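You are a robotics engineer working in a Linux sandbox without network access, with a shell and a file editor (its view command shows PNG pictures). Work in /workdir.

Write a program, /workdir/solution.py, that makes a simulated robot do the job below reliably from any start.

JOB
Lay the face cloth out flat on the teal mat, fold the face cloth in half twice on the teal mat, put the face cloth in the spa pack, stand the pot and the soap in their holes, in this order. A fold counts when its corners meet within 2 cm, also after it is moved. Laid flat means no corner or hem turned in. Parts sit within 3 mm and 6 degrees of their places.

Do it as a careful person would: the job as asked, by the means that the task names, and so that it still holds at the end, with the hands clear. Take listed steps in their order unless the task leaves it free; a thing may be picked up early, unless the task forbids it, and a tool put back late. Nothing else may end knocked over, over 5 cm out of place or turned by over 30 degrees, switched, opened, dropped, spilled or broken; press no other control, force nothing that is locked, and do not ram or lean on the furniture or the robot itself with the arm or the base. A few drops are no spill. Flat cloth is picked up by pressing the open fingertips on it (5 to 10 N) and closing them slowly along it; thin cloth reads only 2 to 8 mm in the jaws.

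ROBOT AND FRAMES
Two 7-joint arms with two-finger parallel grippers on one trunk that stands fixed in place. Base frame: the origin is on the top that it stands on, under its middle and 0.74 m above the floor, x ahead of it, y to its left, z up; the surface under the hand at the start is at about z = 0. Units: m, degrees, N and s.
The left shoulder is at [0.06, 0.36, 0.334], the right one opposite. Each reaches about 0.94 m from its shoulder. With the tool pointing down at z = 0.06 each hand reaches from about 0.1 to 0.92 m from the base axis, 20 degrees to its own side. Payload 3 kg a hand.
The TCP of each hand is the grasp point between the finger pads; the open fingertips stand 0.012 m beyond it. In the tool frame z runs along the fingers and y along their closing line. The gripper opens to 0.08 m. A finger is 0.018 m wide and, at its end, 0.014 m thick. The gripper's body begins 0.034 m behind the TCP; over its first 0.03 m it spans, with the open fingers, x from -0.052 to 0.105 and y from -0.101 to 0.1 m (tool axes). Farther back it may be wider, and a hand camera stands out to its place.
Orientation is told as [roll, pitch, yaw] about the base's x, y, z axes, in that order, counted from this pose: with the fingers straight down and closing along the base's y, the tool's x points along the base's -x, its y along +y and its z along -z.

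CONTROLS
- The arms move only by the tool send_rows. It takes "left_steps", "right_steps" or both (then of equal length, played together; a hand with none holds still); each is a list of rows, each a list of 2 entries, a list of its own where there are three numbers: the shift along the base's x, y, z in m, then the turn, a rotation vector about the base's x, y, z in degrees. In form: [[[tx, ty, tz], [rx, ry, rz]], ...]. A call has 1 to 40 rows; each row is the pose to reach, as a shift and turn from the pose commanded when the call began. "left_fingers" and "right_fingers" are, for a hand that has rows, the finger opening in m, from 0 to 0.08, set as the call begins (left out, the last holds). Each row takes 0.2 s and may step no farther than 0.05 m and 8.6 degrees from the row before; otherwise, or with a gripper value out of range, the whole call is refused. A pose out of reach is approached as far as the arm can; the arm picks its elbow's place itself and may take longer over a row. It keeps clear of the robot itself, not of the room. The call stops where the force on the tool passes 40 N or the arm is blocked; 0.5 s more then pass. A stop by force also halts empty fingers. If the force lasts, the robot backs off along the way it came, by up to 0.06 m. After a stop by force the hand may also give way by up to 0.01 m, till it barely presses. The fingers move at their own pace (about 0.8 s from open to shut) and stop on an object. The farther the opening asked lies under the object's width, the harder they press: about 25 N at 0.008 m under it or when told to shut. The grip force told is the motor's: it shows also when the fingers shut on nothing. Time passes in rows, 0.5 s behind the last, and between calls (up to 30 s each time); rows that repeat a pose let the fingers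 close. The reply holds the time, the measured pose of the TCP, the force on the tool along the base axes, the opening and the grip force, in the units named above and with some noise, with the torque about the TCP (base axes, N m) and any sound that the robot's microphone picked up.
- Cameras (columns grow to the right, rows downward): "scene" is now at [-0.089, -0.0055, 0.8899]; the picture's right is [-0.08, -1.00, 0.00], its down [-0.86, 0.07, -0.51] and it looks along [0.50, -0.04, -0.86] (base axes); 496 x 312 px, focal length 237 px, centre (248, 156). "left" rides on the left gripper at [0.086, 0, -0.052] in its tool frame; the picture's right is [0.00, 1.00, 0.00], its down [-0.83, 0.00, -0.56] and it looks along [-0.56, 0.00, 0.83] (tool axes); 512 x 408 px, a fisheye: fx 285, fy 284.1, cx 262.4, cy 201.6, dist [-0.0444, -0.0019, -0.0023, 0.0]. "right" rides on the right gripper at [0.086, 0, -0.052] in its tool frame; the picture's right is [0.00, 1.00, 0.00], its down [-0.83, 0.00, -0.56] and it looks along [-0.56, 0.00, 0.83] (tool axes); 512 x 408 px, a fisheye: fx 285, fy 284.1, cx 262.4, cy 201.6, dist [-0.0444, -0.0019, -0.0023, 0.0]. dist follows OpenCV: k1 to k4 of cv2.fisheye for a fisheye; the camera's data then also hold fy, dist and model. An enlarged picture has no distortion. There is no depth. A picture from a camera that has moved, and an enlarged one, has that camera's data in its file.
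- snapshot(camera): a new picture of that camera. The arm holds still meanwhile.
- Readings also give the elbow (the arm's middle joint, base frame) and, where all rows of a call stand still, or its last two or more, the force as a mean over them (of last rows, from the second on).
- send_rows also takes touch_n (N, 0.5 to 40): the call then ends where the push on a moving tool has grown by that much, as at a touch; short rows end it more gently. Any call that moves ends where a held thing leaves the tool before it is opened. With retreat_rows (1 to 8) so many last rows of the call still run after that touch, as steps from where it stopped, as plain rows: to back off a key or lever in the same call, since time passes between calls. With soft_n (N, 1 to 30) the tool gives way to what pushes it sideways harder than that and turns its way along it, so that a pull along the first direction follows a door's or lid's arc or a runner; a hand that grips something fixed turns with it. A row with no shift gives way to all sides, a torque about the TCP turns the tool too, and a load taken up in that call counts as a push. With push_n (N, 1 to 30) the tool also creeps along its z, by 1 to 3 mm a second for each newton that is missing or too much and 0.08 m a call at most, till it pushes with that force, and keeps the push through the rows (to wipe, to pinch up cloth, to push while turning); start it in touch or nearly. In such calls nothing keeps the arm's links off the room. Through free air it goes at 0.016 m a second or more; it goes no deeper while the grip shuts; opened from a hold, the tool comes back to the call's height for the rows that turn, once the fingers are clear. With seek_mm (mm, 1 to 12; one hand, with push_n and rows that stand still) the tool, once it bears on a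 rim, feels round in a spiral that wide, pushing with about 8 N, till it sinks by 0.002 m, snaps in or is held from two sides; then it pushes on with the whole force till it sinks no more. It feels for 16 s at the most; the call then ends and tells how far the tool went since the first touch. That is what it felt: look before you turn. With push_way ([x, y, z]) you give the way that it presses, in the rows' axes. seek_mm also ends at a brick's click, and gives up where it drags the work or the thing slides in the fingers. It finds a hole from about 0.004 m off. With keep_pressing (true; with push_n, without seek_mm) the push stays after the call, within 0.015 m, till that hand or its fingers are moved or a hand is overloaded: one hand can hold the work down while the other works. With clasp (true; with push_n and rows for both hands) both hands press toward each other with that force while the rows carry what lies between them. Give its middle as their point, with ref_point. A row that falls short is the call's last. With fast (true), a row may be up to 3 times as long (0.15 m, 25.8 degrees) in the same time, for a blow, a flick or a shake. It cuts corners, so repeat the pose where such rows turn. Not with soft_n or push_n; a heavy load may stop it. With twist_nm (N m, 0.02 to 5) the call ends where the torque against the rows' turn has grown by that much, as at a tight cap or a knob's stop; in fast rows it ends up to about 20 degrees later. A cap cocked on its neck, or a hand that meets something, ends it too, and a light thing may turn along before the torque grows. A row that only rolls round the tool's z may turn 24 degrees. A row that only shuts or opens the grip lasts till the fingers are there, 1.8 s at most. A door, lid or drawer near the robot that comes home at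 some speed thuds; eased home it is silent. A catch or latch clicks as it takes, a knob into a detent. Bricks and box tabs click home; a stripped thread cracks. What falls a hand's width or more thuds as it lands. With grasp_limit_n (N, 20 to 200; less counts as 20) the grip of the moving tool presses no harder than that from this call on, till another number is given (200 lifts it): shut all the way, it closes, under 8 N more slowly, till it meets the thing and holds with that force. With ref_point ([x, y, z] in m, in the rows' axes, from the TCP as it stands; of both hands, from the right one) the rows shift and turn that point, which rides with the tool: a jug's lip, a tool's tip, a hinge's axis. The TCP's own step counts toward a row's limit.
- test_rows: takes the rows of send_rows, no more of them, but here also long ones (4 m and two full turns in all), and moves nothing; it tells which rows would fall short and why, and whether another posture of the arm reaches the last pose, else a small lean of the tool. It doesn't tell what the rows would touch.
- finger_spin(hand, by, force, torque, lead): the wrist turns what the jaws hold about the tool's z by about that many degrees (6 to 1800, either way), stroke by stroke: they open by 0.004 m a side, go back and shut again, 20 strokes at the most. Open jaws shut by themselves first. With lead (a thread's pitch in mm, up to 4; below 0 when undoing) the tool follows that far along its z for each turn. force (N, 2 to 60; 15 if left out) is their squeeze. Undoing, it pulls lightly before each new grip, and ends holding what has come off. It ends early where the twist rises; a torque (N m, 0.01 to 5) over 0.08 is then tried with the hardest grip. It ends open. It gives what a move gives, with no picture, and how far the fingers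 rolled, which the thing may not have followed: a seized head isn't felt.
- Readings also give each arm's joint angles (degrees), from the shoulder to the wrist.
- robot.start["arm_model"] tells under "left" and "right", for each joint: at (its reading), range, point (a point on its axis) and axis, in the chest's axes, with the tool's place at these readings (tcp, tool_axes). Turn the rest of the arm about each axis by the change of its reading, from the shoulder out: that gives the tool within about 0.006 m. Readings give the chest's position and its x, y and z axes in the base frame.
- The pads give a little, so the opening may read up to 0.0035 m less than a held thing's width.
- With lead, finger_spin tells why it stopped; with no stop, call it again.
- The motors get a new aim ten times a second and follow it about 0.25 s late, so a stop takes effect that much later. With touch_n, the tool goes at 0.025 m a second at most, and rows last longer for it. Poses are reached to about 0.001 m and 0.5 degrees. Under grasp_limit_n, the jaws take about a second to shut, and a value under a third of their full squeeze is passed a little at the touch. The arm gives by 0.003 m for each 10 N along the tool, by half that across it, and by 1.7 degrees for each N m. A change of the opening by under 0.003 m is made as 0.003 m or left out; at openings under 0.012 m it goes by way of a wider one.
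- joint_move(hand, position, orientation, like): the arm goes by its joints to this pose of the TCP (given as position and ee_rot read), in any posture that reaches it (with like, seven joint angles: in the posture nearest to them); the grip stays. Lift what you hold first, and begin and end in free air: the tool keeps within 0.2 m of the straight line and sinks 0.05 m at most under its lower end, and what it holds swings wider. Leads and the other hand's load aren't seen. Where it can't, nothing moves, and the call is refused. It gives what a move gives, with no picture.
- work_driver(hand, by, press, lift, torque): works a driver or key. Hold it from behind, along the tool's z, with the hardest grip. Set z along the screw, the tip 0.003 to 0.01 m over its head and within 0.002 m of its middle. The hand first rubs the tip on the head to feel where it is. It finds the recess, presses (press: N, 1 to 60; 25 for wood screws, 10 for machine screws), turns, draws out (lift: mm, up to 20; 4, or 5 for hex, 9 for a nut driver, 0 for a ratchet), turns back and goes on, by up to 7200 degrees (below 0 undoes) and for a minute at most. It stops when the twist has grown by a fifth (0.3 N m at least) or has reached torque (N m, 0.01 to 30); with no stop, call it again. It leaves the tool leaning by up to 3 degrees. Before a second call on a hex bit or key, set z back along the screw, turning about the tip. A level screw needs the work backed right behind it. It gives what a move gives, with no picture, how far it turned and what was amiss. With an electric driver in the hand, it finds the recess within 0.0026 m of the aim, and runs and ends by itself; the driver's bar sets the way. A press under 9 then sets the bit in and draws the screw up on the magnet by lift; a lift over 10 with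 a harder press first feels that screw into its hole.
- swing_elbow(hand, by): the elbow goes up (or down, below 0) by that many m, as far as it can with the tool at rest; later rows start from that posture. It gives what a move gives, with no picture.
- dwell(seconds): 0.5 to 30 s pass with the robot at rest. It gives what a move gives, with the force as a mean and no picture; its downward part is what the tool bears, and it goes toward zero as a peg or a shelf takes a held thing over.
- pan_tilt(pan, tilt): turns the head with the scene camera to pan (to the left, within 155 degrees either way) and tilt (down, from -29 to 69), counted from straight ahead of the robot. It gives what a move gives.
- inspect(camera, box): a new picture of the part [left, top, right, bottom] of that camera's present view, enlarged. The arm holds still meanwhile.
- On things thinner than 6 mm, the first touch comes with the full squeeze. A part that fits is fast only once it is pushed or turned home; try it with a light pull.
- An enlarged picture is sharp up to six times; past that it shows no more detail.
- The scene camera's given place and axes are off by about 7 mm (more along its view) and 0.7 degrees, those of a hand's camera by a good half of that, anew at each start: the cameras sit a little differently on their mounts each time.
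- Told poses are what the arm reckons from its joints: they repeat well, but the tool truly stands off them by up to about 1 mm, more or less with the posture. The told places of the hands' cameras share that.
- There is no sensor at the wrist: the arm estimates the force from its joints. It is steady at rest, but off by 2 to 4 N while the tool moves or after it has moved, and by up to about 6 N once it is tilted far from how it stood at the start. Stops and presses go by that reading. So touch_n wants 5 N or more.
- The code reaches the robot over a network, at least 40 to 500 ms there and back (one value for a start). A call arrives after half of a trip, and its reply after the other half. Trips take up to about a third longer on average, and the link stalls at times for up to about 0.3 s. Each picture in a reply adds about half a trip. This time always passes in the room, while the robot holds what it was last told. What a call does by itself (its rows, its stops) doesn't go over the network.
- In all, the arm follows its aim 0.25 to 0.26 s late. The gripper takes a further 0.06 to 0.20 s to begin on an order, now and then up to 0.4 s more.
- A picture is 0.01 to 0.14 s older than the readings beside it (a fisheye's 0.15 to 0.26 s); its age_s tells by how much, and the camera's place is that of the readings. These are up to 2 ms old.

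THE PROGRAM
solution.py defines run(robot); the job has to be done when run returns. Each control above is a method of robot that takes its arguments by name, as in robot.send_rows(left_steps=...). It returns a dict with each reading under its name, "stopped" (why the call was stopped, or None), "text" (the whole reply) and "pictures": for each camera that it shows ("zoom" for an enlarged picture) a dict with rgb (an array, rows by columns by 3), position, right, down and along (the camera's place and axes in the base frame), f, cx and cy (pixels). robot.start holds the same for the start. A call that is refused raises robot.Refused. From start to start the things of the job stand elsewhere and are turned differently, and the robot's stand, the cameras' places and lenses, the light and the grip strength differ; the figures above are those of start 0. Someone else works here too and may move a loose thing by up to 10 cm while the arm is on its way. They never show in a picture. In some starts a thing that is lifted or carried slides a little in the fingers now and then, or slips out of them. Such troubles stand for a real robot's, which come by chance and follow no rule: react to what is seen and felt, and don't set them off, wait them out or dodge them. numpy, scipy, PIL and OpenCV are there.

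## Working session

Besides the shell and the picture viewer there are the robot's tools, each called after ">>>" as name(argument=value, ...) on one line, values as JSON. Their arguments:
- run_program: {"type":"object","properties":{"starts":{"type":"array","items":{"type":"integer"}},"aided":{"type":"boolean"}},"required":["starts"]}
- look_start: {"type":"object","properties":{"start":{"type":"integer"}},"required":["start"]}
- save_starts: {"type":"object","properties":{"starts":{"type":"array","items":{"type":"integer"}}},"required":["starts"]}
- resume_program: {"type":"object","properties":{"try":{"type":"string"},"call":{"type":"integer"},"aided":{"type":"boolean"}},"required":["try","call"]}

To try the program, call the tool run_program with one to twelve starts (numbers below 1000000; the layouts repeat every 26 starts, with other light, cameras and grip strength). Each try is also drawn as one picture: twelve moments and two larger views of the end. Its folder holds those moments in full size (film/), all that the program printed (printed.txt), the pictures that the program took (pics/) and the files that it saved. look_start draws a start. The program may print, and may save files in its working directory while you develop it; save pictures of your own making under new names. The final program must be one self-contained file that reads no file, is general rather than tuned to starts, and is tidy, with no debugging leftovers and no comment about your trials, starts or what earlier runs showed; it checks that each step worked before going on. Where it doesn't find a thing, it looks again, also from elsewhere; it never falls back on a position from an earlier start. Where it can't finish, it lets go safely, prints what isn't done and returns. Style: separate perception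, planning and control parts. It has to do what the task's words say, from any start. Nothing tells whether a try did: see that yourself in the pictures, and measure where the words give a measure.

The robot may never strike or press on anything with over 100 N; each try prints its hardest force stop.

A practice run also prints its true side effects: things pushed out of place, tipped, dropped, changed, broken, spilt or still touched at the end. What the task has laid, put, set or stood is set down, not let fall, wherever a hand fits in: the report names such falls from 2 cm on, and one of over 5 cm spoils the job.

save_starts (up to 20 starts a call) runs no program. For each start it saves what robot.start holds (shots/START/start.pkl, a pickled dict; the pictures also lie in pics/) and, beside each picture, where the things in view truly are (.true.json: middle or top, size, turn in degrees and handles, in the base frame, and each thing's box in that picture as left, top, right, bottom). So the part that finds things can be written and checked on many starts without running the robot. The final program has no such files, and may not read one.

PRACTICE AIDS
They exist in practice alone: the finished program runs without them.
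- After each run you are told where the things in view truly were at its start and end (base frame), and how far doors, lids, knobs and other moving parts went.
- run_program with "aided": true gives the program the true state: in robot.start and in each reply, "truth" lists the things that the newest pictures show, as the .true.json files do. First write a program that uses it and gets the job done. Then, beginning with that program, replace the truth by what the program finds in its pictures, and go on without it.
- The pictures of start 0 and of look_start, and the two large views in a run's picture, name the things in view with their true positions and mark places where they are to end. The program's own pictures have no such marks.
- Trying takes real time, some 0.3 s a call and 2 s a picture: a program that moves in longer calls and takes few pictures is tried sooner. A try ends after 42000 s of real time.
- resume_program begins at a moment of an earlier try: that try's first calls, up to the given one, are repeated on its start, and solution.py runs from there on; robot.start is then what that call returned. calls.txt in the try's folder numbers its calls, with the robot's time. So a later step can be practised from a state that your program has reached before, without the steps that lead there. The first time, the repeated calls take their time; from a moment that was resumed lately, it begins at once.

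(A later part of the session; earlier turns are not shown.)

```bash
cd /workdir; cat src/parts/c_cloth.py src/parts/d_plan.py
```

```text
# ---- the cloth ----

@dataclass
class Corner:
    point: np.ndarray
    angle: float
    index: int


class Outline:
    """The cloth's outline from above: evenly spaced points, counter-clockwise."""
    STEP = 0.001

    def __init__(self, points, area):
        ring = gaussian_filter1d(points, 1.5, axis=0, mode='wrap')
        ring = np.vstack([ring, ring[:1]])
        way = np.concatenate([[0], np.cumsum(np.linalg.norm(np.diff(ring, axis=0), axis=1))])
        self.points = np.stack([np.interp(np.arange(0, way[-1], self.STEP), way, ring[:, i]) for i in (0, 1)], 1)
        self.area = area
        self.box, self.size = enclosing_box(self.points)

    def stretch(self, first, last):
        return self.points[np.arange(first, last + 1) % len(self.points)]

    def between(self, a, b):
        return self.stretch(a.index, a.index + (b.index - a.index) % len(self.points))

    def line(self, first, last):
        points = self.stretch(first, last)
        along = np.linalg.svd(points - points.mean(0))[2][0]
        return points.mean(0), along * np.sign(along @ (points[-1] - points[0]))

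    @cached_property
    def corners(self):
        """The sharp outward bends, each where the lines of its two hems cross."""
        ahead = np.roll(self.points, -22, 0) - self.points
        behind = self.points - np.roll(self.points, 22, 0)
        bend = (np.degrees(np.arctan2(*ahead.T[::-1]) - np.arctan2(*behind.T[::-1])) + 150) % 360 - 150
        peaks = (bend > 40) & (bend >= maximum_filter1d(bend, 51, mode='wrap'))
        corners = []
        for i in np.flatnonzero(peaks):
            (p, into), (q, out) = self.line(i - 30, i - 6), self.line(i + 6, i + 30)
            crossing = p + into * np.linalg.lstsq(np.stack([into, -out], 1), q - p, rcond=None)[0][0]
            point = crossing if length(crossing - self.points[i]) < 0.006 else self.points[i]
            corners.append(Corner(point, 180 - (heading(out) - heading(into)) % 360, i))
        return corners

    def bulge(self, a, b):
        """How far the outline strays from the straight line between two corners."""
        return float(np.abs((self.between(a, b) - a.point) @ left_of(direction(b.point - a.point))).max())

    def ripple(self, a, b):
        """The size of the worst small kink in the hem between two corners."""
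        hem = self.between(a, b)[8:-8] @ left_of(direction(b.point - a.point))
        return float(np.abs(hem - gaussian_filter1d(hem, 10, mode='nearest'))[8:-8].max()) if len(hem) > 30 else 0.0

    def depth(self, point):
        """How far inside the outline the point lies."""
        return cv2.pointPolygonTest(np.float32(self.points * 1000), (point * 1000).tolist(), True) / 1000

    def reach(self, point, way, width=0.009):
        """How far the cloth extends from the point along a direction, within a lane of that half-width."""
        lane = self.points[np.abs((self.points - point) @ left_of(way)) < width]
        along = (lane - point) @ way
        return float(np.median(along[along > along.max() - 0.012])) if len(lane) else 0.0


def find_cloth(views, z, grid=TABLE):
    """The outline of what all views that see a point take for cloth there, at that height."""
    points = raised(grid.xy, z)
    seen = np.array([view.sees(points) for view in views])
    pink = np.array([view.shows('pink', points) for view in views])
    blobs = grid.blobs(tidy((pink | ~seen).all(0) & seen.any(0), 5), 0.05 * CLOTH ** 2)
    return Outline(*blobs[0]) if blobs else None


def cloth_in_tray(view, tray):
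    outline = find_cloth([view], TRAY_RIM / 2, Grid.around(tray.centre, 0.24, 0.002))
    return outline if outline and tray.covers(outline.box.centre, TRAY) else None


def flat_corners(outline, slack=0.0):
    """The four corners, counter-clockwise, if the outline is that of the whole cloth lying flat."""
    corners = sorted(outline.corners, key=lambda corner: corner.angle)[:4]
    corners.sort(key=lambda corner: corner.index)
    if len(corners) < 4 or outline.area < 0.96 * CLOTH ** 2:
        return None
    for a, b in zip(corners, corners[1:] + corners[:1]):
        if abs(length(a.point - b.point) - CLOTH) > 0.0095 + slack or not 68 < a.angle < 100:
            return None
        if outline.bulge(a, b) > 0.016 or outline.ripple(a, b) > 0.002:
            return None
    return np.array([corner.point for corner in corners])


@dataclass
class Stack:
    """Folded cloth. Its frame's x points from the first crease to the hems, and its y along that crease."""
    outline: Outline
    frame: Frame
    views: list
    top: float

    @classmethod
    def seen(cls, views, near, yaw, layers):
        outline = find_cloth(views, (layers - 1) * LAYER + 0.002, Grid.around(near, 0.24, 0.001))
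        if outline is None:
            return None
        frame = Frame(outline.box.centre, nearest_turn(outline.box.yaw, yaw, 90))
        return cls(outline, frame, views, layers * LAYER - 0.001)

    def extent(self, axis, sign, lane):
        """How far the cloth reaches from the middle along one of its axes, in the lane at that offset."""
        start = self.frame.centre + self.frame.axes[1 - axis] * lane
        return self.outline.reach(start, self.frame.axes[axis] * sign, 0.006)

    def ledge(self, axis, sign, lanes):
        """How far lower layers stick out from under the top one on that side, in those lanes."""
        way, aside = self.frame.axes[axis] * sign, self.frame.axes[1 - axis]
        rim = np.array([self.frame.centre + aside * lane + way * self.extent(axis, sign, lane) for lane in lanes])
        view = min(self.views, key=lambda view: length(view.place[:2] - rim.mean(0)))
        middle = raised(rim - way * 0.0185, self.top)
        offsets, strength = view.steps(view.light, middle, np.tile(way, (len(rim), 1)), 0.0155)
        found = strength > 0.045
        return 0.0185 - float(np.median(offsets[found])) if found.mean() > 0.5 else 0.0


def check_strip(strip):
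    """The cloth must be folded in half, hem on hem."""
    widths = [strip.extent(0, 1, lane) + strip.extent(0, -1, lane) for lane in (-0.12, 0.12)]
    if strip.outline.area > 0.545 * CLOTH ** 2 or not 0.29 < strip.outline.size[0] < 0.33 or max(widths) > 0.158:
        raise Setback('the corners do not meet after the first fold')


def check_square(square):
    """The cloth must be folded in four, corner on corner."""
    if square.outline.size[0] > 0.19:
        raise Setback('the corners do not meet after the second fold')


def check_in_bay(square, pack):
    bay = Frame(pack.world(BAY), pack.yaw)
    if np.abs(bay.local(square.outline.points)).max() > 0.11:
        raise Setback('the cloth does not lie within the bay')


# ======================================================================================
# Planning. A pose is (x, y, z, yaw, pitch, roll); a waypoint maps hands to poses; a path lists waypoints.
# ======================================================================================

SAFE_HEIGHT = 0.10
FINGERTIP = 0.012
GRIP_HEIGHT = 0.0275
CARRY_HEIGHT = 0.046
X, Y = np.eye(2)


def pose(xy, z, yaw, pitch=0.0):
    return np.array([*xy, z, yaw, pitch, 0.0])


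PARKED = {'left': pose((0.44, 0.62), 0.29, 0), 'right': pose((0.56, -0.48), 0.29, 20)}


def solo(hand, *poses):
    return [{hand: each} for each in poses]


def at_height(waypoint, z):
    return {hand: np.array([*each[:2], z, *each[3:]]) for hand, each in waypoint.items()}


def at_least(waypoint, z):
    return {hand: np.array([*each[:2], max(each[2], z), *each[3:]]) for hand, each in waypoint.items()}


def natural_yaw(hand, xy, yaw, period=360):
    """The yaw, changed by whole periods to lie nearest to the middle of the wrist's range at that place."""
    return nearest_turn(yaw, heading(xy - SHOULDER[hand]) + (-45 if hand == 'left' else 45), period)


def abreast(middle, gap, z, line=90.0):
    """Both hands side by side on a line, closing across it, with their cameras outward."""
    half = unit(line) * gap / 2
    return {'left': pose(middle + half, z, line - 180), 'right': pose(middle - half, z, line)}


def overhead(point, z, yaw, pitch=25):
    """The pose that puts the hand's camera above the point."""
    return pose(point + unit(yaw) * (unit(pitch) @ (0.086, -0.052)), z, yaw, pitch)


def interpolate(path, step, turn):
    """The path's waypoints after the first, filled in so that no hand steps or turns by more than that."""
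    dense = []
    for a, b in zip(path, path[1:]):
        count = max(max(length((b[h] - a[h])[:3]) / step, np.abs(b[h] - a[h])[3:].sum() / turn) for h in a)
        count = int(np.ceil(count - 0.01))
        dense += [{h: a[h] + (b[h] - a[h]) * (i + 1) / count for h in a} for i in range(count)]
    return dense or path[-1:]


def orientation(each):
    return Rotation.from_euler('xyz', each[:2:-1], degrees=True)


def as_rows(waypoints, start):
    """The waypoints as the robot takes them: shifts and turns from the start."""
    return {f'{hand}_steps': [[(way[hand] - first)[:3].tolist(),
                               (orientation(way[hand]) * orientation(first).inv()).as_rotvec(degrees=True).tolist()]
                              for way in waypoints] for hand, first in start.items()}


# ---- the tray ----

def clearing_shift(tray, site):
    """A push, nearly square to the tray's left wall, that leaves the cloth room round the site."""
    way = unit(np.clip(-73, tray.yaw - 198, tray.yaw - 162))
    rim = tray.world(box_outline(TRAY)[0]) - site + X * 0.02
    pushes = np.arange(0, 0.2, 0.002)
    return way * next((push for push in pushes if (np.abs(rim + way * push) > (0.21, 0.192)).any(1).all()), 0.2)


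def shove_path(tray, shift):
    """Open fingers, flat against the tray's left wall from outside or from inside, move it by the shift."""
    out = tray.axes[0] * -np.sign(shift @ tray.axes[0])
    touch, shift = tray.world((TRAY[0] / 2 - 0.002, 0)) + out * 0.011, shift - out * 0.004
    return solo('left', *[pose(xy, 0.028, tray.yaw - 180)
                          for xy in (touch + out * 0.018, touch, touch + shift, touch + shift + out * 0.015)])


def tray_grip(tray, outline, side):
    """The spot on the cloth's corner in the tray's left near (side 1) or left far (side -1) angle."""
    points = np.minimum(tray.local(outline.points) * (1, side), np.array(TRAY) / 2)
    corner = points[np.argmax(points.sum(1))]
    return tray.world(np.minimum(corner - (0.022, 0.018), (0.046, 0.083)) * (1, side))


def aside_of(grip, other):
    """Where the left hand takes its corner, to make room for the right hand at the other one."""
    way = left_of(direction(other - SHOULDER['right']))
    return grip + way * max(0.06, 0.19 - (grip - SHOULDER['right']) @ way)


# ---- laying the cloth out ----

@dataclass
class Hold:
    """Two spots at which to take the cloth, near the ends of what is taken for a hem."""
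    left: np.ndarray
    right: np.ndarray
    inward: np.ndarray
    is_hem: bool

    @property
    def waypoint(self):
        span = self.left - self.right
        return abreast((self.left + self.right) / 2, length(span), 0, nearest_turn(heading(span), 90))

    @property
    def laying_way(self):
        """1 if the held hem is to end at the mat's far side, -1 at its near side."""
        return np.sign(self.inward @ left_of(self.left - self.right))


def spot_on_cloth(outline, ideal, jaw_line, opening):
    """The spot nearest to the ideal one at which both fingertips stand on the cloth."""
    tips = Frame(np.zeros(2), heading(jaw_line)).world(box_corners((opening, 0.018)))
    for shift in sorted(Grid.around(np.zeros(2), 0.04, 0.002).xy.reshape(-1, 2), key=length):
        if all(outline.depth(ideal + shift + tip) > 0.001 for tip in tips):
            return ideal + shift
    return ideal


def holds(outline, opening, avoid, jitter):
    """Ways to take the cloth by two corners, those most like the ends of one hem first."""
    rated = []
    for a, b in itertools.permutations(outline.corners, 2):
        span = b.point - a.point
        inward = left_of(direction(span))
        if not 0.19 < length(span) < 0.37 or (outline.box.centre - a.point) @ inward < 0:
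            continue
        flaw = (abs(a.angle - 88) + abs(b.angle - 88)) / 25 + abs(length(span) - CLOTH) / 0.02
        flaw += min(outline.bulge(a, b) / 0.015, 3)
        cost = flaw + 2 * abs(direction(span)[0]) + jitter()
        cost += 1.5 * sum(length(corner.point - spot) < 0.06 for corner in (a, b) for spot in avoid)
        rated.append((cost, flaw, a.point, b.point, inward))
    for _, flaw, a, b, inward in sorted(rated, key=lambda entry: entry[0]):
        along, inset = direction(b - a) * 0.016, inward * (0.003 + opening / 2)
        spots = [spot_on_cloth(outline, ideal, inward, opening) for ideal in (a + along + inset, b - along + inset)]
        yield Hold(*sorted(spots, key=heading, reverse=True), inward, flaw < 2)


def lifting_path(hold, site):
    """Peel the cloth up by its held hem till it hangs at the side of the mat where the laying begins."""
    span, middle = hold.left - hold.right, (hold.left + hold.right) / 2
    line = nearest_turn(heading(span), 90)
    return [abreast(middle, length(span), 0.06, line), abreast(middle + hold.inward * 0.15, length(span), 0.25, line),
            abreast(site - X * hold.laying_way * 0.2, length(span), 0.33)]


def laying_path(site, way, gap, inset, release):
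    """Draw the hanging cloth over the mat, lowering it, so that it comes to lie round the site."""
    end = site + X * way * (CLOTH / 2 - inset - 0.012 - (release - 0.05) / 2)
    return [abreast(end - X * way * back, gap, z)
            for back, z in ((0.31, 0.33), (0.30, 0.29), (0.05, release + 0.013), (0, release))]


def loose_spots(outline, opening, jitter):
    """Spots at which one hand may take the cloth, far corners first."""
    middle = outline.box.centre
    for tip in sorted((corner.point for corner in outline.corners), key=lambda point: -point[0] - jitter()):
        inward = direction(middle - tip)
        yield spot_on_cloth(outline, tip + inward * (0.015 + opening / 2), inward, opening), inward
    for inward in (X, Y):
        yield spot_on_cloth(outline, middle, inward, opening), inward


def draping_path(hand, start, site):
    """Let the cloth hang from one hand and draw it out on the mat."""
    yaw = natural_yaw(hand, site, start[3], 180)
    halfway = (start[:2] + site) / 2
    return solo(hand, pose(start[:2], max(start[2], 0.12), start[3]), pose(halfway, 0.42, yaw),
                *[pose(site + X * ahead, z, yaw) for ahead, z in ((0.15, 0.45), (0.15, 0.34), (-0.13, 0.05))])


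# ---- folding and stowing it ----

def square_frame(corners):
    sides = np.roll(corners, -1, 0) - corners
    return Frame(corners.mean(0), np.mean([nearest_turn(heading(side), 0, 90) for side in sides]))


def first_fold(outline, corners, site, bias=0.001):
    """Lift the cloth by the middles of its side hems and lay it down double, the crease nearest."""
    frame = square_frame(corners)
    local = frame.local(corners)
    grips = []
    for side in (1, -1):
        middle = frame.world(local[local[:, 1] * side > 0].mean(0) + (bias, -side * 0.018))
        out = frame.axes[1] * side
        grips.append(middle - out * max(0.012 - outline.reach(middle, out), 0))
    grip = Hold(*grips, X, True).waypoint
    gap, crease = length(grips[0] - grips[1]), site - X * 0.06
    lift = [at_height(grip, 0.10), at_height(grip, 0.17), abreast(crease + X * 0.19, gap, 0.175)]
    return grip, lift, [abreast(crease + X * ahead, gap, z) for ahead, z in ((0.16, 0.15), (0.03, 0.041), (0, 0.026))]


def second_fold(strip, opening, back=0.06, over=0.001, short=0.022):
    """Take both layers at the strip's left end and turn them over onto its right end."""
    lane = strip.extent(0, 1, 0.12) - back
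    top_hem = strip.extent(1, 1, lane) - strip.ledge(1, 1, lane + np.linspace(-0.012, 0.012, 9))
    inset = over + opening / 2
    start = strip.frame.world((lane, top_hem - inset))
    end = strip.frame.world((lane + 0.006, -strip.extent(1, -1, lane) + inset + opening / 2 + short))
    arc = ((0, 0), (0.03, 0.04), (0.25, 0.09), (0.5, 0.11), (0.75, 0.095), (0.95, 0.06), (1, 0.045))
    grip, *path = solo('left', *[pose(start + (end - start) * share, z, strip.frame.yaw) for share, z in arc])
    return grip, path


def stowing(square, pack, opening, lane=0.012, over=0.006):
    """Take all layers at the open end, let them hang, and draw them down into the pack's bay."""
    inset = over + opening / 2
    frame, bay = square.frame, Frame(pack.world(BAY), nearest_turn(pack.yaw - 90, 0, 180))
    start = inset - square.extent(1, -1, lane)
    grip, *lift = solo('left', *[pose(frame.world((lane, start + ahead)), z, frame.yaw)
                                 for ahead, z in ((0, 0), (0, 0.06), (0.06, 0.14), (0.07, 0.22))])
    end = inset - 0.054
    lay = solo('left', *[pose(bay.world((lane, y)), z, bay.yaw)
                         for y, z in ((0.08, 0.22), (0.08, 0.145), (0.06, 0.12), (end + 0.015, 0.06), (end, 0.05))])
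    return grip, lift + lay[:2], lay[2:]


# ---- the pot and the soap ----

def seating_yaw(pack, part):
    return natural_yaw('left', pack.world(part.hole), pack.yaw + part.jaw_line - 90, 180)


def grasping_yaws(hand, part, frame, obstacles, opening, liked):
    """The two yaws at which the fingers fit best round the part, the one that points outward first."""
    def merit(yaw):
        tips = frame.centre + np.outer((1, -1), unit(yaw + 90)) * (opening / 2 + 0.007)
        return min(*(clearance(tip, obstacles) for tip in tips), 0.024) - abs(yaw - liked) * 1e-5

    yaw = max(liked + np.arange(-90, 90, 10), key=merit) if part.is_round else frame.yaw - 90
    yaw = nearest_turn(yaw, heading(frame.centre - SHOULDER[hand]), 180)
    return yaw, yaw + 180


def grasping_path(hand, frame, yaw):
    """The close look from above, the last look on the way down, and the grasp."""
    return solo(hand, overhead(frame.centre, frame.z + SAFE_HEIGHT, yaw), pose(frame.centre, frame.z + 0.06, yaw),
                pose(frame.centre, frame.z + GRIP_HEIGHT, yaw))


def carrying_path(hand, places, first_yaw, yaw):
    yaws = [first_yaw] + [yaw] * (len(places) - 1)
    return solo(hand, *[pose(xy, CARRY_HEIGHT + GRIP_HEIGHT, yaw) for xy, yaw in zip(places, yaws)])


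def way_to_hole(pack, part, start):
    """Places on the way to the part's hole that keep it from passing over the cloth or the other hole."""
    side = np.sign(pack.local(start)[1]) * 0.165
    if pack.covers(start, PACK):
        detour = []
    elif side * part.hole[1] > 0:
        detour = [(part.hole[0], side)]
    else:
        detour = [(0.185, side), (0.185, part.hole[1])]
    return [start, *pack.world([*detour, part.hole])]
```

```bash
cd /workdir; cat src/parts/e_arms.py
```

```text
# ======================================================================================
# Control
# ======================================================================================

class Arms:
    """The robot, led by paths."""

    def __init__(self, robot):
        self.robot, self.state = robot, dict(robot.start)
        self.cameras = {name: Camera() for name in ('scene', *HANDS)}
        self.at_rest = True

    def call(self, control, **arguments):
        try:
            reply = getattr(self.robot, control)(**arguments)
        except self.robot.Refused as refusal:
            raise Setback(f'{control} was refused: {refusal}') from refusal
        self.state.update(reply)
        return reply

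    def pose(self, hand):
        position, (roll, pitch, yaw) = np.array(self.state[f'{hand}_position']), self.state[f'{hand}_ee_rot']
        return np.array([*position, natural_yaw(hand, position[:2], yaw), pitch, roll])

    def where(self, hands):
        return {hand: self.pose(hand) for hand in hands}

    def width(self, hand):
        return self.state[f'{hand}_width']

    def holds(self, hand):
        return self.width(hand) > 0.0018 and self.state[f'{hand}_grip_force'] > 4

    def look(self, camera):
        """A picture, taken once the arms have come to rest."""
        if not self.at_rest:
            self.call('dwell', seconds=0.5)
            self.at_rest = True
        picture = self.call('snapshot', camera=camera)['pictures'][camera]
        return View(picture, self.cameras[camera], orientation(self.pose(camera)) if camera in HANDS else None)

    def enlarge(self, hand, view, points):
        """A sharper picture of the part of the hand's present view that shows the points."""
        pixels = np.clip(view.project(points), 0, np.array(view.rgb.shape[1::-1]) - 1).astype(int)
        box = [*pixels.min(0).tolist(), *pixels.max(0).tolist()]
        return View(self.call('inspect', camera=hand, box=box)['pictures']['zoom'], view.camera, view.wrist)

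    def fill_in(self, path, step, turn):
        path = [{hand: np.array([*each[:3], natural_yaw(hand, each[:2], each[3]), *each[4:]])
                 for hand, each in waypoint.items()} for waypoint in path]
        return interpolate([self.where(path[0]), *path], step, turn)

    def can_follow(self, path):
        rows = as_rows(self.fill_in(path, 0.15, 40)[:40], self.where(path[0]))
        return 'fall short' not in self.call('test_rows', **rows)['text']

    def send(self, waypoints, opening=None, **options):
        """One call's worth of waypoints; tells whether the call ended early, at a touch that was asked for."""
        rows = as_rows(waypoints, self.where(waypoints[0]))
        fingers = {} if opening is None else {f'{hand}_fingers': float(opening) for hand in waypoints[0]}
        self.at_rest = False
        reason = self.call('send_rows', **rows, **fingers, **options)['stopped']
        if reason and ('left the tool' in reason or not {'touch_n', 'seek_mm'} & set(options)):
            raise Setback(reason)
        return bool(reason)

    def move(self, path, step=0.04, opening=None, **options):
        """Follow the path; tells whether a touch ended the move."""
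        waypoints = self.fill_in(path, step, 8)
        for first in range(0, len(waypoints), 40):
            batch = waypoints[first:first + 40]
            if self.send(batch, None if first else opening, **options):
                return True
            if any(length((self.pose(hand) - goal)[:3]) > 0.012 for hand, goal in batch[-1].items()):
                raise Setback('a pose is out of reach')
        return False

    def stay(self, hands, rows=1, opening=None, **options):
        return self.send([self.where(hands)] * rows, opening, **options)

    def route(self, goal):
        return [at_least(self.where(goal), SAFE_HEIGHT), at_least(goal, SAFE_HEIGHT), goal]

    def carry(self, path, step=0.04):
        """Follow the path with something in every hand that moves."""
        self.move(path, step)
        if not all(map(self.holds, path[0])):
            raise Setback('the fingers lost their hold')

    def unwind(self, hand):
        """Park the hand with the arm in a posture like its first one."""
        with suppress(Setback):
            self.move([at_least(self.where([hand]), 0.2)])
        x, y, z, yaw, pitch, roll = PARKED[hand].tolist()
        self.at_rest = False
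        self.call('joint_move', hand=hand, position=[x, y, z], orientation=[roll, pitch, yaw],
                  like=list(self.robot.start[f'{hand}_joint angles']))

    def travel(self, goal, opening=None):
        """Go there by way of a safe height; an arm that gets stuck sets out again from a better posture."""
        try:
            self.move(self.route(goal), 0.045, opening)
        except Setback:
            for hand in goal:
                self.unwind(hand)
            self.move(self.route(goal), 0.045, opening)

    def park(self, hands=HANDS):
        away = {hand: PARKED[hand] for hand in hands if length((self.pose(hand) - PARKED[hand])[:3]) > 0.02}
        if away:
            self.travel(away)

    def make_way_for(self, hands):
        self.park([hand for hand in HANDS if hand not in hands])

    def visit(self, hand, goal, opening=None):
        """One hand goes there, with the other one out of its way."""
        self.make_way_for([hand])
        self.travel({hand: goal}, opening)

    def feel_down(self, hands, floor):
        """Go straight down till the hands touch something or reach the floor; tells whether they touched."""
        return self.move([at_height(self.where(hands), floor)], 0.01, touch_n=6)

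    def rise(self, hands, by):
        self.move([{hand: each + (0, 0, by, 0, 0, 0) for hand, each in self.where(hands).items()}], 0.02)

    def gather(self, hands, push):
        """Press the open fingertips on the cloth below and close them along it."""
        self.feel_down(hands, FINGERTIP + 0.003)
        for _ in range(4):
            before = self.where(hands)
            self.stay(hands, 3, push_n=push)
            if all(before[hand][2] - self.pose(hand)[2] < 0.004 for hand in hands):
                break
        if any(self.pose(hand)[2] > FINGERTIP + 0.027 for hand in hands):
            raise Setback('something hard is under the fingers')
        self.stay(hands, 1, 0, push_n=push)
        stalled = [hand for hand in hands if self.state[f'{hand}_grip_force'] < 12]
        if stalled:
            self.rise(stalled, 0.002)
            self.stay(stalled, 2, 0)

    def pinch(self, grip, opening, push=8, least=0.0025, inward=None):
        """Pinch up that much cloth. Given a point to move towards, a hand that misses tries again, wider."""
        self.travel(at_height(grip, 0.065), opening)
        hands = list(grip)
        for retries in range(0 if inward is None else 2, -1, -1):
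            self.gather(hands, push)
            hands = [hand for hand in hands if self.width(hand) < least]
            if not hands:
                return
            self.stay(hands, 1, opening)
            self.rise(hands, 0.025)
            if retries:
                opening += 0.012
                self.move([{hand: each + (*direction(inward - each[:2]) * 0.011, 0, 0, 0, 0)
                            for hand, each in self.where(hands).items()}], opening=opening)
        self.stay(list(grip), 1, opening)
        raise Setback('the fingers caught too little of the cloth')


class Lookout:
    """Takes the cameras to where they can find and measure things."""

    def __init__(self, arms):
        self.arms = arms
        self.mat = None
        self.last_seen = {}

    def wide_views(self):
        """Views of the table from one place after another."""
        yield self.arms.look('scene')
        self.arms.park()
        yield self.arms.look('scene')
        for hand, places in (('left', ((0.42, 0.30), (0.52, 0.50), (0.50, 0.0))), ('right', ((0.42, -0.33),))):
            for place in places:
                self.arms.visit(hand, overhead(np.array(place), 0.33, 0))
                yield self.arms.look(hand)

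    def locate(self, name, spot, measure):
        """Measure the thing where it was last seen, else wherever a wide view spots it."""
        for guess in itertools.chain([self.last_seen.get(name)], map(spot, self.wide_views())):
            found = None if guess is None else measure(guess)
            if found is not None:
                self.last_seen[name] = found
                return found
        raise Setback(f'the {name} is nowhere to be seen')

    def above(self, point, z=0.25):
        hand = 'left' if point[1] > self.mat.centre[1] - 0.15 else 'right'
        self.arms.visit(hand, overhead(point, z, 0 if hand == 'left' else 90))
        return self.arms.look(hand)

    def both_above(self, point, yaw=90, pitch=0):
        self.arms.travel({hand: pose(point + Y * side * 0.145, 0.29, -side * yaw, pitch)
                          for hand, side in zip(HANDS, (1, -1))})
        return [self.arms.look(hand) for hand in HANDS]

    def survey(self):
        """Find the mat, and by its edges how the hands' cameras sit."""
        def measure(mat):
            views = self.both_above(mat.centre + X * 0.06, 0, 15)
            views += self.both_above(mat.centre, 90) + self.both_above(mat.centre, 170)
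            return calibrate(views, mat)

        self.mat = self.locate('mat', find_mat, measure)

    @staticmethod
    def home_in(guess, look, spot):
        """Look at the guess till what is spotted lies there; gives its frame, or None, and the last view."""
        for _ in range(3):
            view = look(guess.centre)
            found = spot(view, guess.centre)
            if found is None or length(found.centre - guess.centre) < 0.04:
                return found, view
            guess = found
        return None, view

    def pack(self):
        def measure(guess):
            pack, view = self.home_in(guess, self.above, lambda view, _: find_pack(view))
            return pack and fit_pack(view, pack)

        return self.locate('pack', find_pack, measure)

    def tray(self):
        """The tray's frame, and the cloth's outline if it lies in there. From afar, the cloth marks the tray."""
        cloth = None

        def spot(view):
            outline = find_cloth([view], TRAY_RIM / 2)
            return outline and outline.box

        def measure(guess):
            nonlocal cloth
            tray, view = self.home_in(guess, self.above, find_tray)
            cloth = tray and cloth_in_tray(view, tray)
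            return tray

        return self.locate('tray', spot, measure), cloth

    def cloth(self, near):
        """The cloth's outline, and the views that it comes from."""
        views = self.both_above(near)
        seen = find_cloth(views, LAYER)
        if seen is None or length(seen.box.centre - near) > 0.15:
            views = []
            for view in self.wide_views():
                seen = find_cloth([view], 3 * LAYER)
                if seen is not None:
                    views = [self.above(seen.box.centre, 0.3)]
                    break
        outline = views and find_cloth(views, LAYER - 0.001, Grid.around(seen.box.centre, 0.26, 0.001))
        if not outline:
            raise Setback('the cloth is nowhere to be seen')
        return outline, views

    def stack(self, near, yaw, layers):
        """The folded cloth, from straight above."""
        for _ in range(3):
            self.arms.visit('left', overhead(near + unit(yaw) * 0.02, 0.25, yaw))
            stack = Stack.seen([self.arms.look('left')], near, yaw, layers)
            if stack is None:
                break
            if length(stack.frame.centre - near) < 0.04:
                return stack
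            near = stack.frame.centre
        raise Setback('the folded cloth is not where it was left')

    def close_up(self, point, yaw):
        self.arms.visit('left', overhead(point, SAFE_HEIGHT, yaw))
        return self.arms.look('left')

    def hole(self, pack, part):
        """The pack's frame as it best tells the part's hole."""
        view = self.close_up(pack.world(part.hole), seating_yaw(pack, part))
        return fit_hole(view, pack, part) or pack

    def part(self, part):
        """Where the part stands, from two views that also tell the height of its foot."""
        def spot(view, _=None):
            return spot_part(view, part, part.height)

        def look(point, aside=-0.06):
            hand = 'left' if length(point - SHOULDER['left']) > 0.24 else 'right'
            yaw = heading(point - SHOULDER[hand])
            self.arms.visit(hand, overhead(point + unit(yaw + 90) * aside, 0.15, yaw))
            return self.arms.look(hand)

        def measure(guess):
            guess, view = self.home_in(guess, look, spot)
            if guess is None:
                return None
            views = [view, look(guess.centre, 0.06)]
            starts = [spot_part(view, part, z + part.height) for z in (0, HOLE_FLOOR, INSERT_TOP)]
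            fits = [fit_part(views, part, start or guess, lift=True) for start in starts]
            frame, share = max(fits, key=lambda fit: fit[1])
            return frame if share > 0.45 else None

        return self.locate(part.name, spot, measure)

    def held(self, hand, part):
        """Where the part sits in the hand, from the grasp point, along and across the jaws."""
        x, y, z, yaw = self.arms.pose(hand)[:4]
        jaws = Frame(np.array([x, y]), yaw)
        frame, share = fit_part([self.arms.look(hand)], part, Frame(jaws.centre, yaw + 90, z - GRIP_HEIGHT), True)
        return jaws.local(frame.centre) if share > 0.5 else None
```

```bash
cd /workdir; cat src/parts/f_job.py
```

```text
# ======================================================================================
# The job
# ======================================================================================

class ClothWork:
    """Takes the cloth from its tray to the pack."""
    ROUNDS = 4
    LAYS = 12

    def __init__(self, arms, lookout):
        self.arms, self.lookout = arms, lookout
        self.chance = np.random.default_rng(0)
        self.site = self.tray = self.pack = None
        self.tray_moved = np.zeros(2)
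        self.last_held = []

    def choose_site(self):
        """A place near the mat's middle that leaves the fingers room beside the pack."""
        (x, y), self.pack = self.lookout.mat.centre, self.lookout.pack()
        beside_pack = self.pack.world(box_corners(PACK))[:, 1].min() - 0.195
        self.site = np.array([x, np.clip(beside_pack, y - 0.02, y + 0.01)])

    def shove_tray(self, wanted, tolerance):
        """Move the tray till the shift that is still wanted is small; gives the cloth's outline if it is in there."""
        self.tray, cloth = self.lookout.tray()
        for _ in range(3):
            before, shift = self.tray, wanted()
            if length(shift) < tolerance:
                break
            path = shove_path(before, shift)
            self.arms.visit('left', at_height(path[0], 0.065)['left'], 0.08)
            if not self.arms.feel_down(['left'], path[0]['left'][2]):
                self.arms.move(path, 0.02)
                self.lookout.last_seen['tray'] = replace(before, centre=before.centre + shift)
            self.tray, cloth = self.lookout.tray()
            self.tray_moved += self.tray.centre - before.centre
        return cloth

    def clear_tray(self):
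        return self.shove_tray(lambda: clearing_shift(self.tray, self.site), 0.011)

    def restore_tray(self):
        if length(self.tray_moved) > 0.025:
            self.shove_tray(lambda: -self.tray_moved, 0.025)
        if length(self.tray_moved) > 0.045:
            raise Setback('the tray is not back in its place')

    def set_down(self):
        """Lay whatever the hands still hold of the cloth on the mat."""
        holding = [hand for hand in HANDS if self.arms.holds(hand)]
        if holding:
            hand, other = holding[0], HANDS[holding[0] == 'left']
            with suppress(Setback):
                self.arms.stay([other], 1, 0.05)
                self.arms.park([other])
            with suppress(Setback):
                self.drape(hand)

    def drape(self, hand):
        *lift, lay = draping_path(hand, self.arms.pose(hand), self.site)
        try:
            self.arms.carry(lift)
            self.arms.move([lay], 0.035)
        finally:
            self.let_go([hand])

    def let_go(self, hands, opening=0.05):
        self.arms.stay(hands, 1, opening)
        self.last_held = [self.arms.pose(hand)[:2] for hand in hands]

    def stretch(self, widest):
        """Draw the hands apart till the cloth between them is taut; gives the gap to keep."""
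        left, right = self.arms.where(HANDS).values()
        self.arms.move([abreast((left + right)[:2] / 2, widest, left[2])], 0.005, touch_n=6)
        return length((self.arms.pose('left') - self.arms.pose('right'))[:2]) - 0.004

    def lay(self, way, gap, inset, release):
        start, *path = laying_path(self.site, way, gap, inset, release)
        self.arms.carry([start])
        self.arms.move(path, 0.035)
        self.let_go(HANDS)

    def first_in_reach(self, paths):
        return next((path for path in paths if self.arms.can_follow(path)), None)

    def take_near_corner(self, near, far, opening):
        """The left hand takes the cloth's corner in the tray's near left angle, if it can reach it."""
        arms, tray = self.arms, self.tray
        arms.park(['right'])
        route = self.first_in_reach(arms.route({'left': pose(near, 0.02, tray.yaw + turn, pitch)})
                                    for turn, pitch in ((-90, 0), (90, 0), (-90, 20), (90, -15)))
        if route is None:
            arms.park(['left'])
            return
        arms.travel(at_height(route[-1], 0.12), opening)
        outline = cloth_in_tray(arms.look('left'), tray)
        if outline is None or length(tray_grip(tray, outline, 1) - near) > 0.025:
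            raise Setback('the cloth has moved')
        arms.pinch(route[-1], opening, inward=tray.centre)
        pulls = [[at_height(route[-1], 0.07), {'left': pose(aside_of(near, far), 0.10, tray.yaw - turn)}]
                 for turn in (110, 150, 190, 250)]
        arms.carry(self.first_in_reach(pulls) or pulls[0], 0.03)

    def take_far_corner(self, far, opening):
        arms, tray = self.arms, self.tray
        arms.travel({'right': pose(far - tray.axes[1] * 0.03, 0.16, tray.yaw + 90)}, opening)
        outline = cloth_in_tray(arms.look('right'), tray)
        if outline and length(tray_grip(tray, outline, -1) - far) < 0.04:
            far = tray_grip(tray, outline, -1)
        arms.pinch({'right': pose(far, 0, tray.yaw + 90)}, opening, inward=tray.centre)
        arms.carry([at_height(arms.where(['right']), 0.10)], 0.03)

    def lay_from_tray(self):
        """Take the two corners at the tray's left side, one after the other, and lay the cloth out."""
        outline = self.clear_tray()
        if outline is None:
            raise Setback('the cloth is not in the tray')
        near, far = tray_grip(self.tray, outline, 1), tray_grip(self.tray, outline, -1)
        self.take_near_corner(near, far, 0.036)
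        self.take_far_corner(far, 0.04)
        if not self.arms.holds('left'):
            self.set_down()
            return
        left, right = (each[:2] for each in self.arms.where(HANDS).values())
        middle, gap, line = (left + right) / 2, length(left - right), nearest_turn(heading(left - right), 150)
        self.arms.carry([abreast(middle + (0.03, 0.04), gap, 0.22, line - 15),
                         abreast(middle + (0.05, 0.08), gap, 0.34, max(90, line - 35)),
                         abreast(self.site - X * 0.14, gap, 0.34)])
        self.lay(1, self.stretch(0.29), 0.04, 0.065)

    def has_room(self, spot):
        walls = np.vstack([self.tray.world(box_outline(TRAY)[0]), self.pack.world(box_outline(PACK)[0])])
        return clearance(spot, walls) > 0.036

    def lay_again(self, outline, attempt):
        """Take the cloth by what looks like a hem and lay it anew; failing that, draw it out by one corner."""
        arms, opening = self.arms, 0.036
        options = holds(outline, opening, self.last_held, lambda: self.chance.uniform(0, 0.3 * attempt))
        options = (hold for hold in options if self.has_room(hold.left) and self.has_room(hold.right))
        for hold in itertools.islice(options, 4 if outline.size[0] > 0.2 else 0):
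            if arms.can_follow(arms.route(at_height(hold.waypoint, 0.02)) + lifting_path(hold, self.site)):
                self.last_held = [hold.left, hold.right]
                arms.pinch(hold.waypoint, opening, inward=outline.box.centre)
                hold = replace(hold, left=arms.pose('left')[:2], right=arms.pose('right')[:2])
                arms.carry(lifting_path(hold, self.site))
                gap = length(hold.left - hold.right) if hold.is_hem else self.stretch(0.31)
                self.lay(hold.laying_way, gap, 0.003 + opening / 2, 0.05)
                return
        self.draw_out(outline, opening)

    def draw_out(self, outline, opening):
        for spot, inward in loose_spots(outline, opening, lambda: self.chance.uniform(0, 0.15)):
            hand = 'left' if spot[1] > self.site[1] - 0.12 else 'right'
            grip = {hand: pose(spot, 0.02, natural_yaw(hand, spot, heading(inward) - 90, 180))}
            if self.has_room(spot):
                self.arms.make_way_for([hand])
                if self.arms.can_follow(self.arms.route(grip)):
                    self.arms.pinch(grip, opening, inward=outline.box.centre)
                    self.drape(hand)
                    return
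        raise Setback('the cloth lies out of reach')

    def lies_on_site(self, corners):
        frame = square_frame(corners)
        return abs(frame.yaw) < 20 and all(self.lookout.mat.covers(corner, (MAT, MAT)) for corner in corners)

    def flatten(self, outline):
        """Lay the cloth out till it is seen to lie flat on the mat; gives its outline and corners."""
        for attempt in itertools.count():
            corners = outline and flat_corners(outline, 0.004 * (attempt > 3))
            if corners is not None and self.lies_on_site(corners):
                return outline, corners
            if attempt == self.LAYS:
                raise Setback('the cloth does not lie flat')
            try:
                if outline is None or self.tray.covers(outline.box.centre, TRAY):
                    self.lay_from_tray()
                else:
                    self.lay_again(outline, attempt)
            except Setback:
                self.set_down()
            outline = self.lookout.cloth(self.site)[0]

    def fold_once(self, outline, corners):
        grip, lift, lay = first_fold(outline, corners, self.site)
        self.arms.pinch(grip, 0.04)
        self.arms.carry(lift, 0.03)
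        self.arms.move(lay, 0.025)
        self.let_go(HANDS)
        return self.see_strip()

    def see_strip(self):
        outline, views = self.lookout.cloth(self.site)
        return Stack.seen(views, outline.box.centre, 0, 2)

    def fold_twice(self, strip):
        grip, path = second_fold(strip, 0.052)
        self.arms.park(['right'])
        self.arms.pinch(grip, 0.052, 10, least=0.0077)
        self.arms.move(path, 0.02)
        self.let_go(['left'], 0.07)
        return self.lookout.stack(strip.frame.world((0, -0.075)), strip.frame.yaw, 4)

    def stow(self, square):
        self.pack = self.lookout.pack()
        square = self.lookout.stack(square.frame.centre, square.frame.yaw, 4)
        grip, carry, lay = stowing(square, self.pack, 0.08)
        self.arms.pinch(grip, 0.08, 12, least=0.0125)
        self.arms.carry(carry, 0.03)
        self.arms.move(lay, 0.025)
        self.let_go(['left'], 0.08)
        self.pack = self.lookout.pack()
        return self.lookout.stack(self.pack.world(BAY), lay[-1]['left'][3], 5)

    def carry_out(self):
        """Flatten, fold, fold and stow; whatever comes out badly sends the cloth back to the first step."""
        for turn in range(self.ROUNDS):
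            flat = self.flatten(self.lookout.cloth(self.site)[0] if turn else None)
            try:
                strip = self.fold_once(*flat)
                check_strip(strip)
                square = self.fold_twice(strip)
                check_square(square)
                stowed = self.stow(square)
                check_square(stowed)
                check_in_bay(stowed, self.pack)
                return
            except Setback as setback:
                trouble = setback
                self.set_down()
        raise trouble


class PartWork:
    """Stands the pot or the soap in its hole."""
    TRIES = 6

    def __init__(self, arms, lookout, part):
        self.arms, self.lookout, self.part = arms, lookout, part
        self.pack = None

    def obstacles(self):
        points = [self.pack.world(box_outline(PACK)[0])]
        if self.part is POT:
            with suppress(Setback):
                points.append(self.lookout.part(SOAP).world(SOAP.outline()[0]))
        return np.vstack(points)

    def choose_grasp(self, frame, obstacles, opening):
        liked = seating_yaw(self.pack, self.part)
        for hand in HANDS:
            self.arms.make_way_for([hand])
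            for yaw in grasping_yaws(hand, self.part, frame, obstacles, opening, liked):
                first, *rest = grasping_path(hand, frame, yaw)
                if self.arms.can_follow(self.arms.route(first) + rest):
                    return hand, yaw
        raise Setback(f'the {self.part.name} is out of reach')

    def pick(self, hand, frame, yaw, opening):
        """Grasp the part; gives how it is seen to sit in the fingers."""
        arms, part = self.arms, self.part
        arms.travel(grasping_path(hand, frame, yaw)[0])
        frame, share = fit_part([arms.look(hand)], part, frame)
        if not part.is_round:
            yaw = nearest_turn(frame.yaw - 90, yaw, 180)
        arms.move(grasping_path(hand, frame, yaw)[1:2], opening=opening)
        again, share_again = fit_part([arms.look(hand)], part, frame)
        if min(share, share_again) < 0.45 or length(again.centre - frame.centre) > 0.006:
            raise Setback(f'the {part.name} has moved')
        arms.feel_down([hand], frame.z + GRIP_HEIGHT)
        if arms.pose(hand)[2] > frame.z + GRIP_HEIGHT + 0.005:
            raise Setback(f'the fingers do not fit round the {part.name}')
        arms.stay([hand], 3, 0, grasp_limit_n=20)
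        if abs(arms.width(hand) - part.size[0]) > 0.004:
            self.let_go(hand)
            raise Setback(f'the fingers missed the {part.name}')
        return self.lookout.held(hand, part)

    def sink(self):
        """Lower the part till it bears on something; gives how far it then stands above the hole's floor."""
        seated = HOLE_FLOOR + GRIP_HEIGHT
        self.arms.feel_down(['left'], seated - 0.002)
        return self.arms.pose('left')[2] - seated

    def rub_in(self):
        """Press the part down and move it to and fro along the jaws, so that an end on the rim slips off."""
        here = self.arms.pose('left')
        self.arms.send(solo('left', *[here + (*unit(here[3]) * shift, 0, 0, 0, 0)
                                      for shift in (0, 0.002, 0.004, 0.002, -0.001, -0.004, -0.002, 0)]), push_n=6)

    def insert(self, grasped):
        arms, part = self.arms, self.part
        here, yaw = arms.pose('left'), seating_yaw(self.pack, part)
        places = way_to_hole(self.pack, part, here[:2])
        arms.carry(carrying_path('left', places, here[3], yaw), 0.03)
        held = self.lookout.held('left', part)
        slide = 0.0 if held is None or grasped is None else held[0] - grasped[0]
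        goal = places[-1] - unit(yaw) * slide * (abs(slide) > 0.0025)
        arms.move(solo('left', pose(goal, 0.06, yaw)), 0.01)
        proud = self.sink()
        if proud > 0.009:
            arms.stay(['left'], 3, push_n=8, seek_mm=5)
            proud = self.sink()
        if proud > 0.003:
            self.rub_in()
            proud = self.sink()
        if proud > 0.009:
            raise Setback(f'the {part.name} does not go into its hole')
        self.let_go('left')

    def let_go(self, hand):
        self.arms.stay([hand], 3, min(self.arms.width(hand) + 0.008, 0.08))
        self.arms.rise([hand], 0.04)
        self.lookout.last_seen[self.part.name] = Frame(self.arms.pose(hand)[:2])

    def set_on_mat(self, hand):
        """Set the held part down where the left hand takes it with ease."""
        here, handy = self.arms.pose(hand), self.lookout.mat.world((-0.08, 0.08))
        places = [here[:2], handy]
        if self.pack.covers(here[:2], PACK):
            places[1:] = way_to_hole(self.pack, self.part, handy)[-2::-1]
        try:
            self.arms.carry(carrying_path(hand, places, here[3], heading(handy - SHOULDER[hand])), 0.03)
        finally:
            self.arms.feel_down([hand], GRIP_HEIGHT - 0.005)
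            self.let_go(hand)

    def is_seated(self):
        """Whether the part is seen at its hole and its top is felt to be as low as it belongs."""
        arms, part, pack = self.arms, self.part, self.pack
        hole, yaw = pack.world(part.hole), seating_yaw(pack, part)
        frame, share = fit_part([self.lookout.close_up(hole, yaw)], part, Frame(hole, pack.yaw, HOLE_FLOOR))
        if share < 0.4 or length(frame.centre - hole) > 0.008:
            return False
        top = HOLE_FLOOR + part.height + FINGERTIP
        arms.move(solo('left', pose(hole, top + 0.025, yaw)), opening=0)
        touched = arms.feel_down(['left'], top - 0.004)
        felt = arms.pose('left')[2]
        arms.rise(['left'], 0.04)
        return touched and felt < top + 0.003

    def attempt(self):
        """One go at bringing the part home; tells whether it sits in its hole afterwards."""
        part = self.part
        self.pack = self.lookout.pack()
        obstacles, frame = self.obstacles(), self.lookout.part(part)
        at_hole = length(frame.centre - self.pack.world(part.hole)) < 0.008
        if at_hole and self.is_seated():
            return True
        if not at_hole:
            self.pack = self.lookout.hole(self.pack, part)
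        in_pack = self.pack.covers(frame.centre, PACK)
        frame = replace(frame, z=max(frame.z, HOLE_FLOOR) if in_pack else 0.0)
        opening = part.size[0] + (0.01 if in_pack else 0.018)
        hand, yaw = self.choose_grasp(frame, obstacles, opening)
        grasped = self.pick(hand, frame, yaw, opening)
        if hand == 'right' or at_hole:
            self.set_on_mat(hand)
            return False
        self.insert(grasped)
        return self.is_seated()

    def carry_out(self):
        trouble = Setback(f'the {self.part.name} does not sit in its hole')
        for _ in range(self.TRIES):
            try:
                if self.attempt():
                    return
            except Setback as setback:
                trouble = setback
                for hand in filter(self.arms.holds, HANDS):
                    with suppress(Setback):
                        self.set_on_mat(hand)
        raise trouble


def run(robot):
    arms = Arms(robot)
    lookout = Lookout(arms)
    cloth = ClothWork(arms, lookout)
    steps = [('find the mat', lookout.survey),
             ('find the pack', cloth.choose_site),
             ('lay out, fold and stow the cloth', cloth.carry_out),
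             ('stand the pot in its hole', PartWork(arms, lookout, POT).carry_out),
             ('stand the soap in its hole', PartWork(arms, lookout, SOAP).carry_out)]
    for index, (name, step) in enumerate(steps):
        try:
            step()
        except Setback as setback:
            print(f'Not done: {name} ({setback})')
            if index < 2:
                break
    for name, step in (('put the tray back', cloth.restore_tray), ('take the hands clear', arms.park)):
        try:
            step()
        except Setback as setback:
            print(f'Not done: {name} ({setback})')
```

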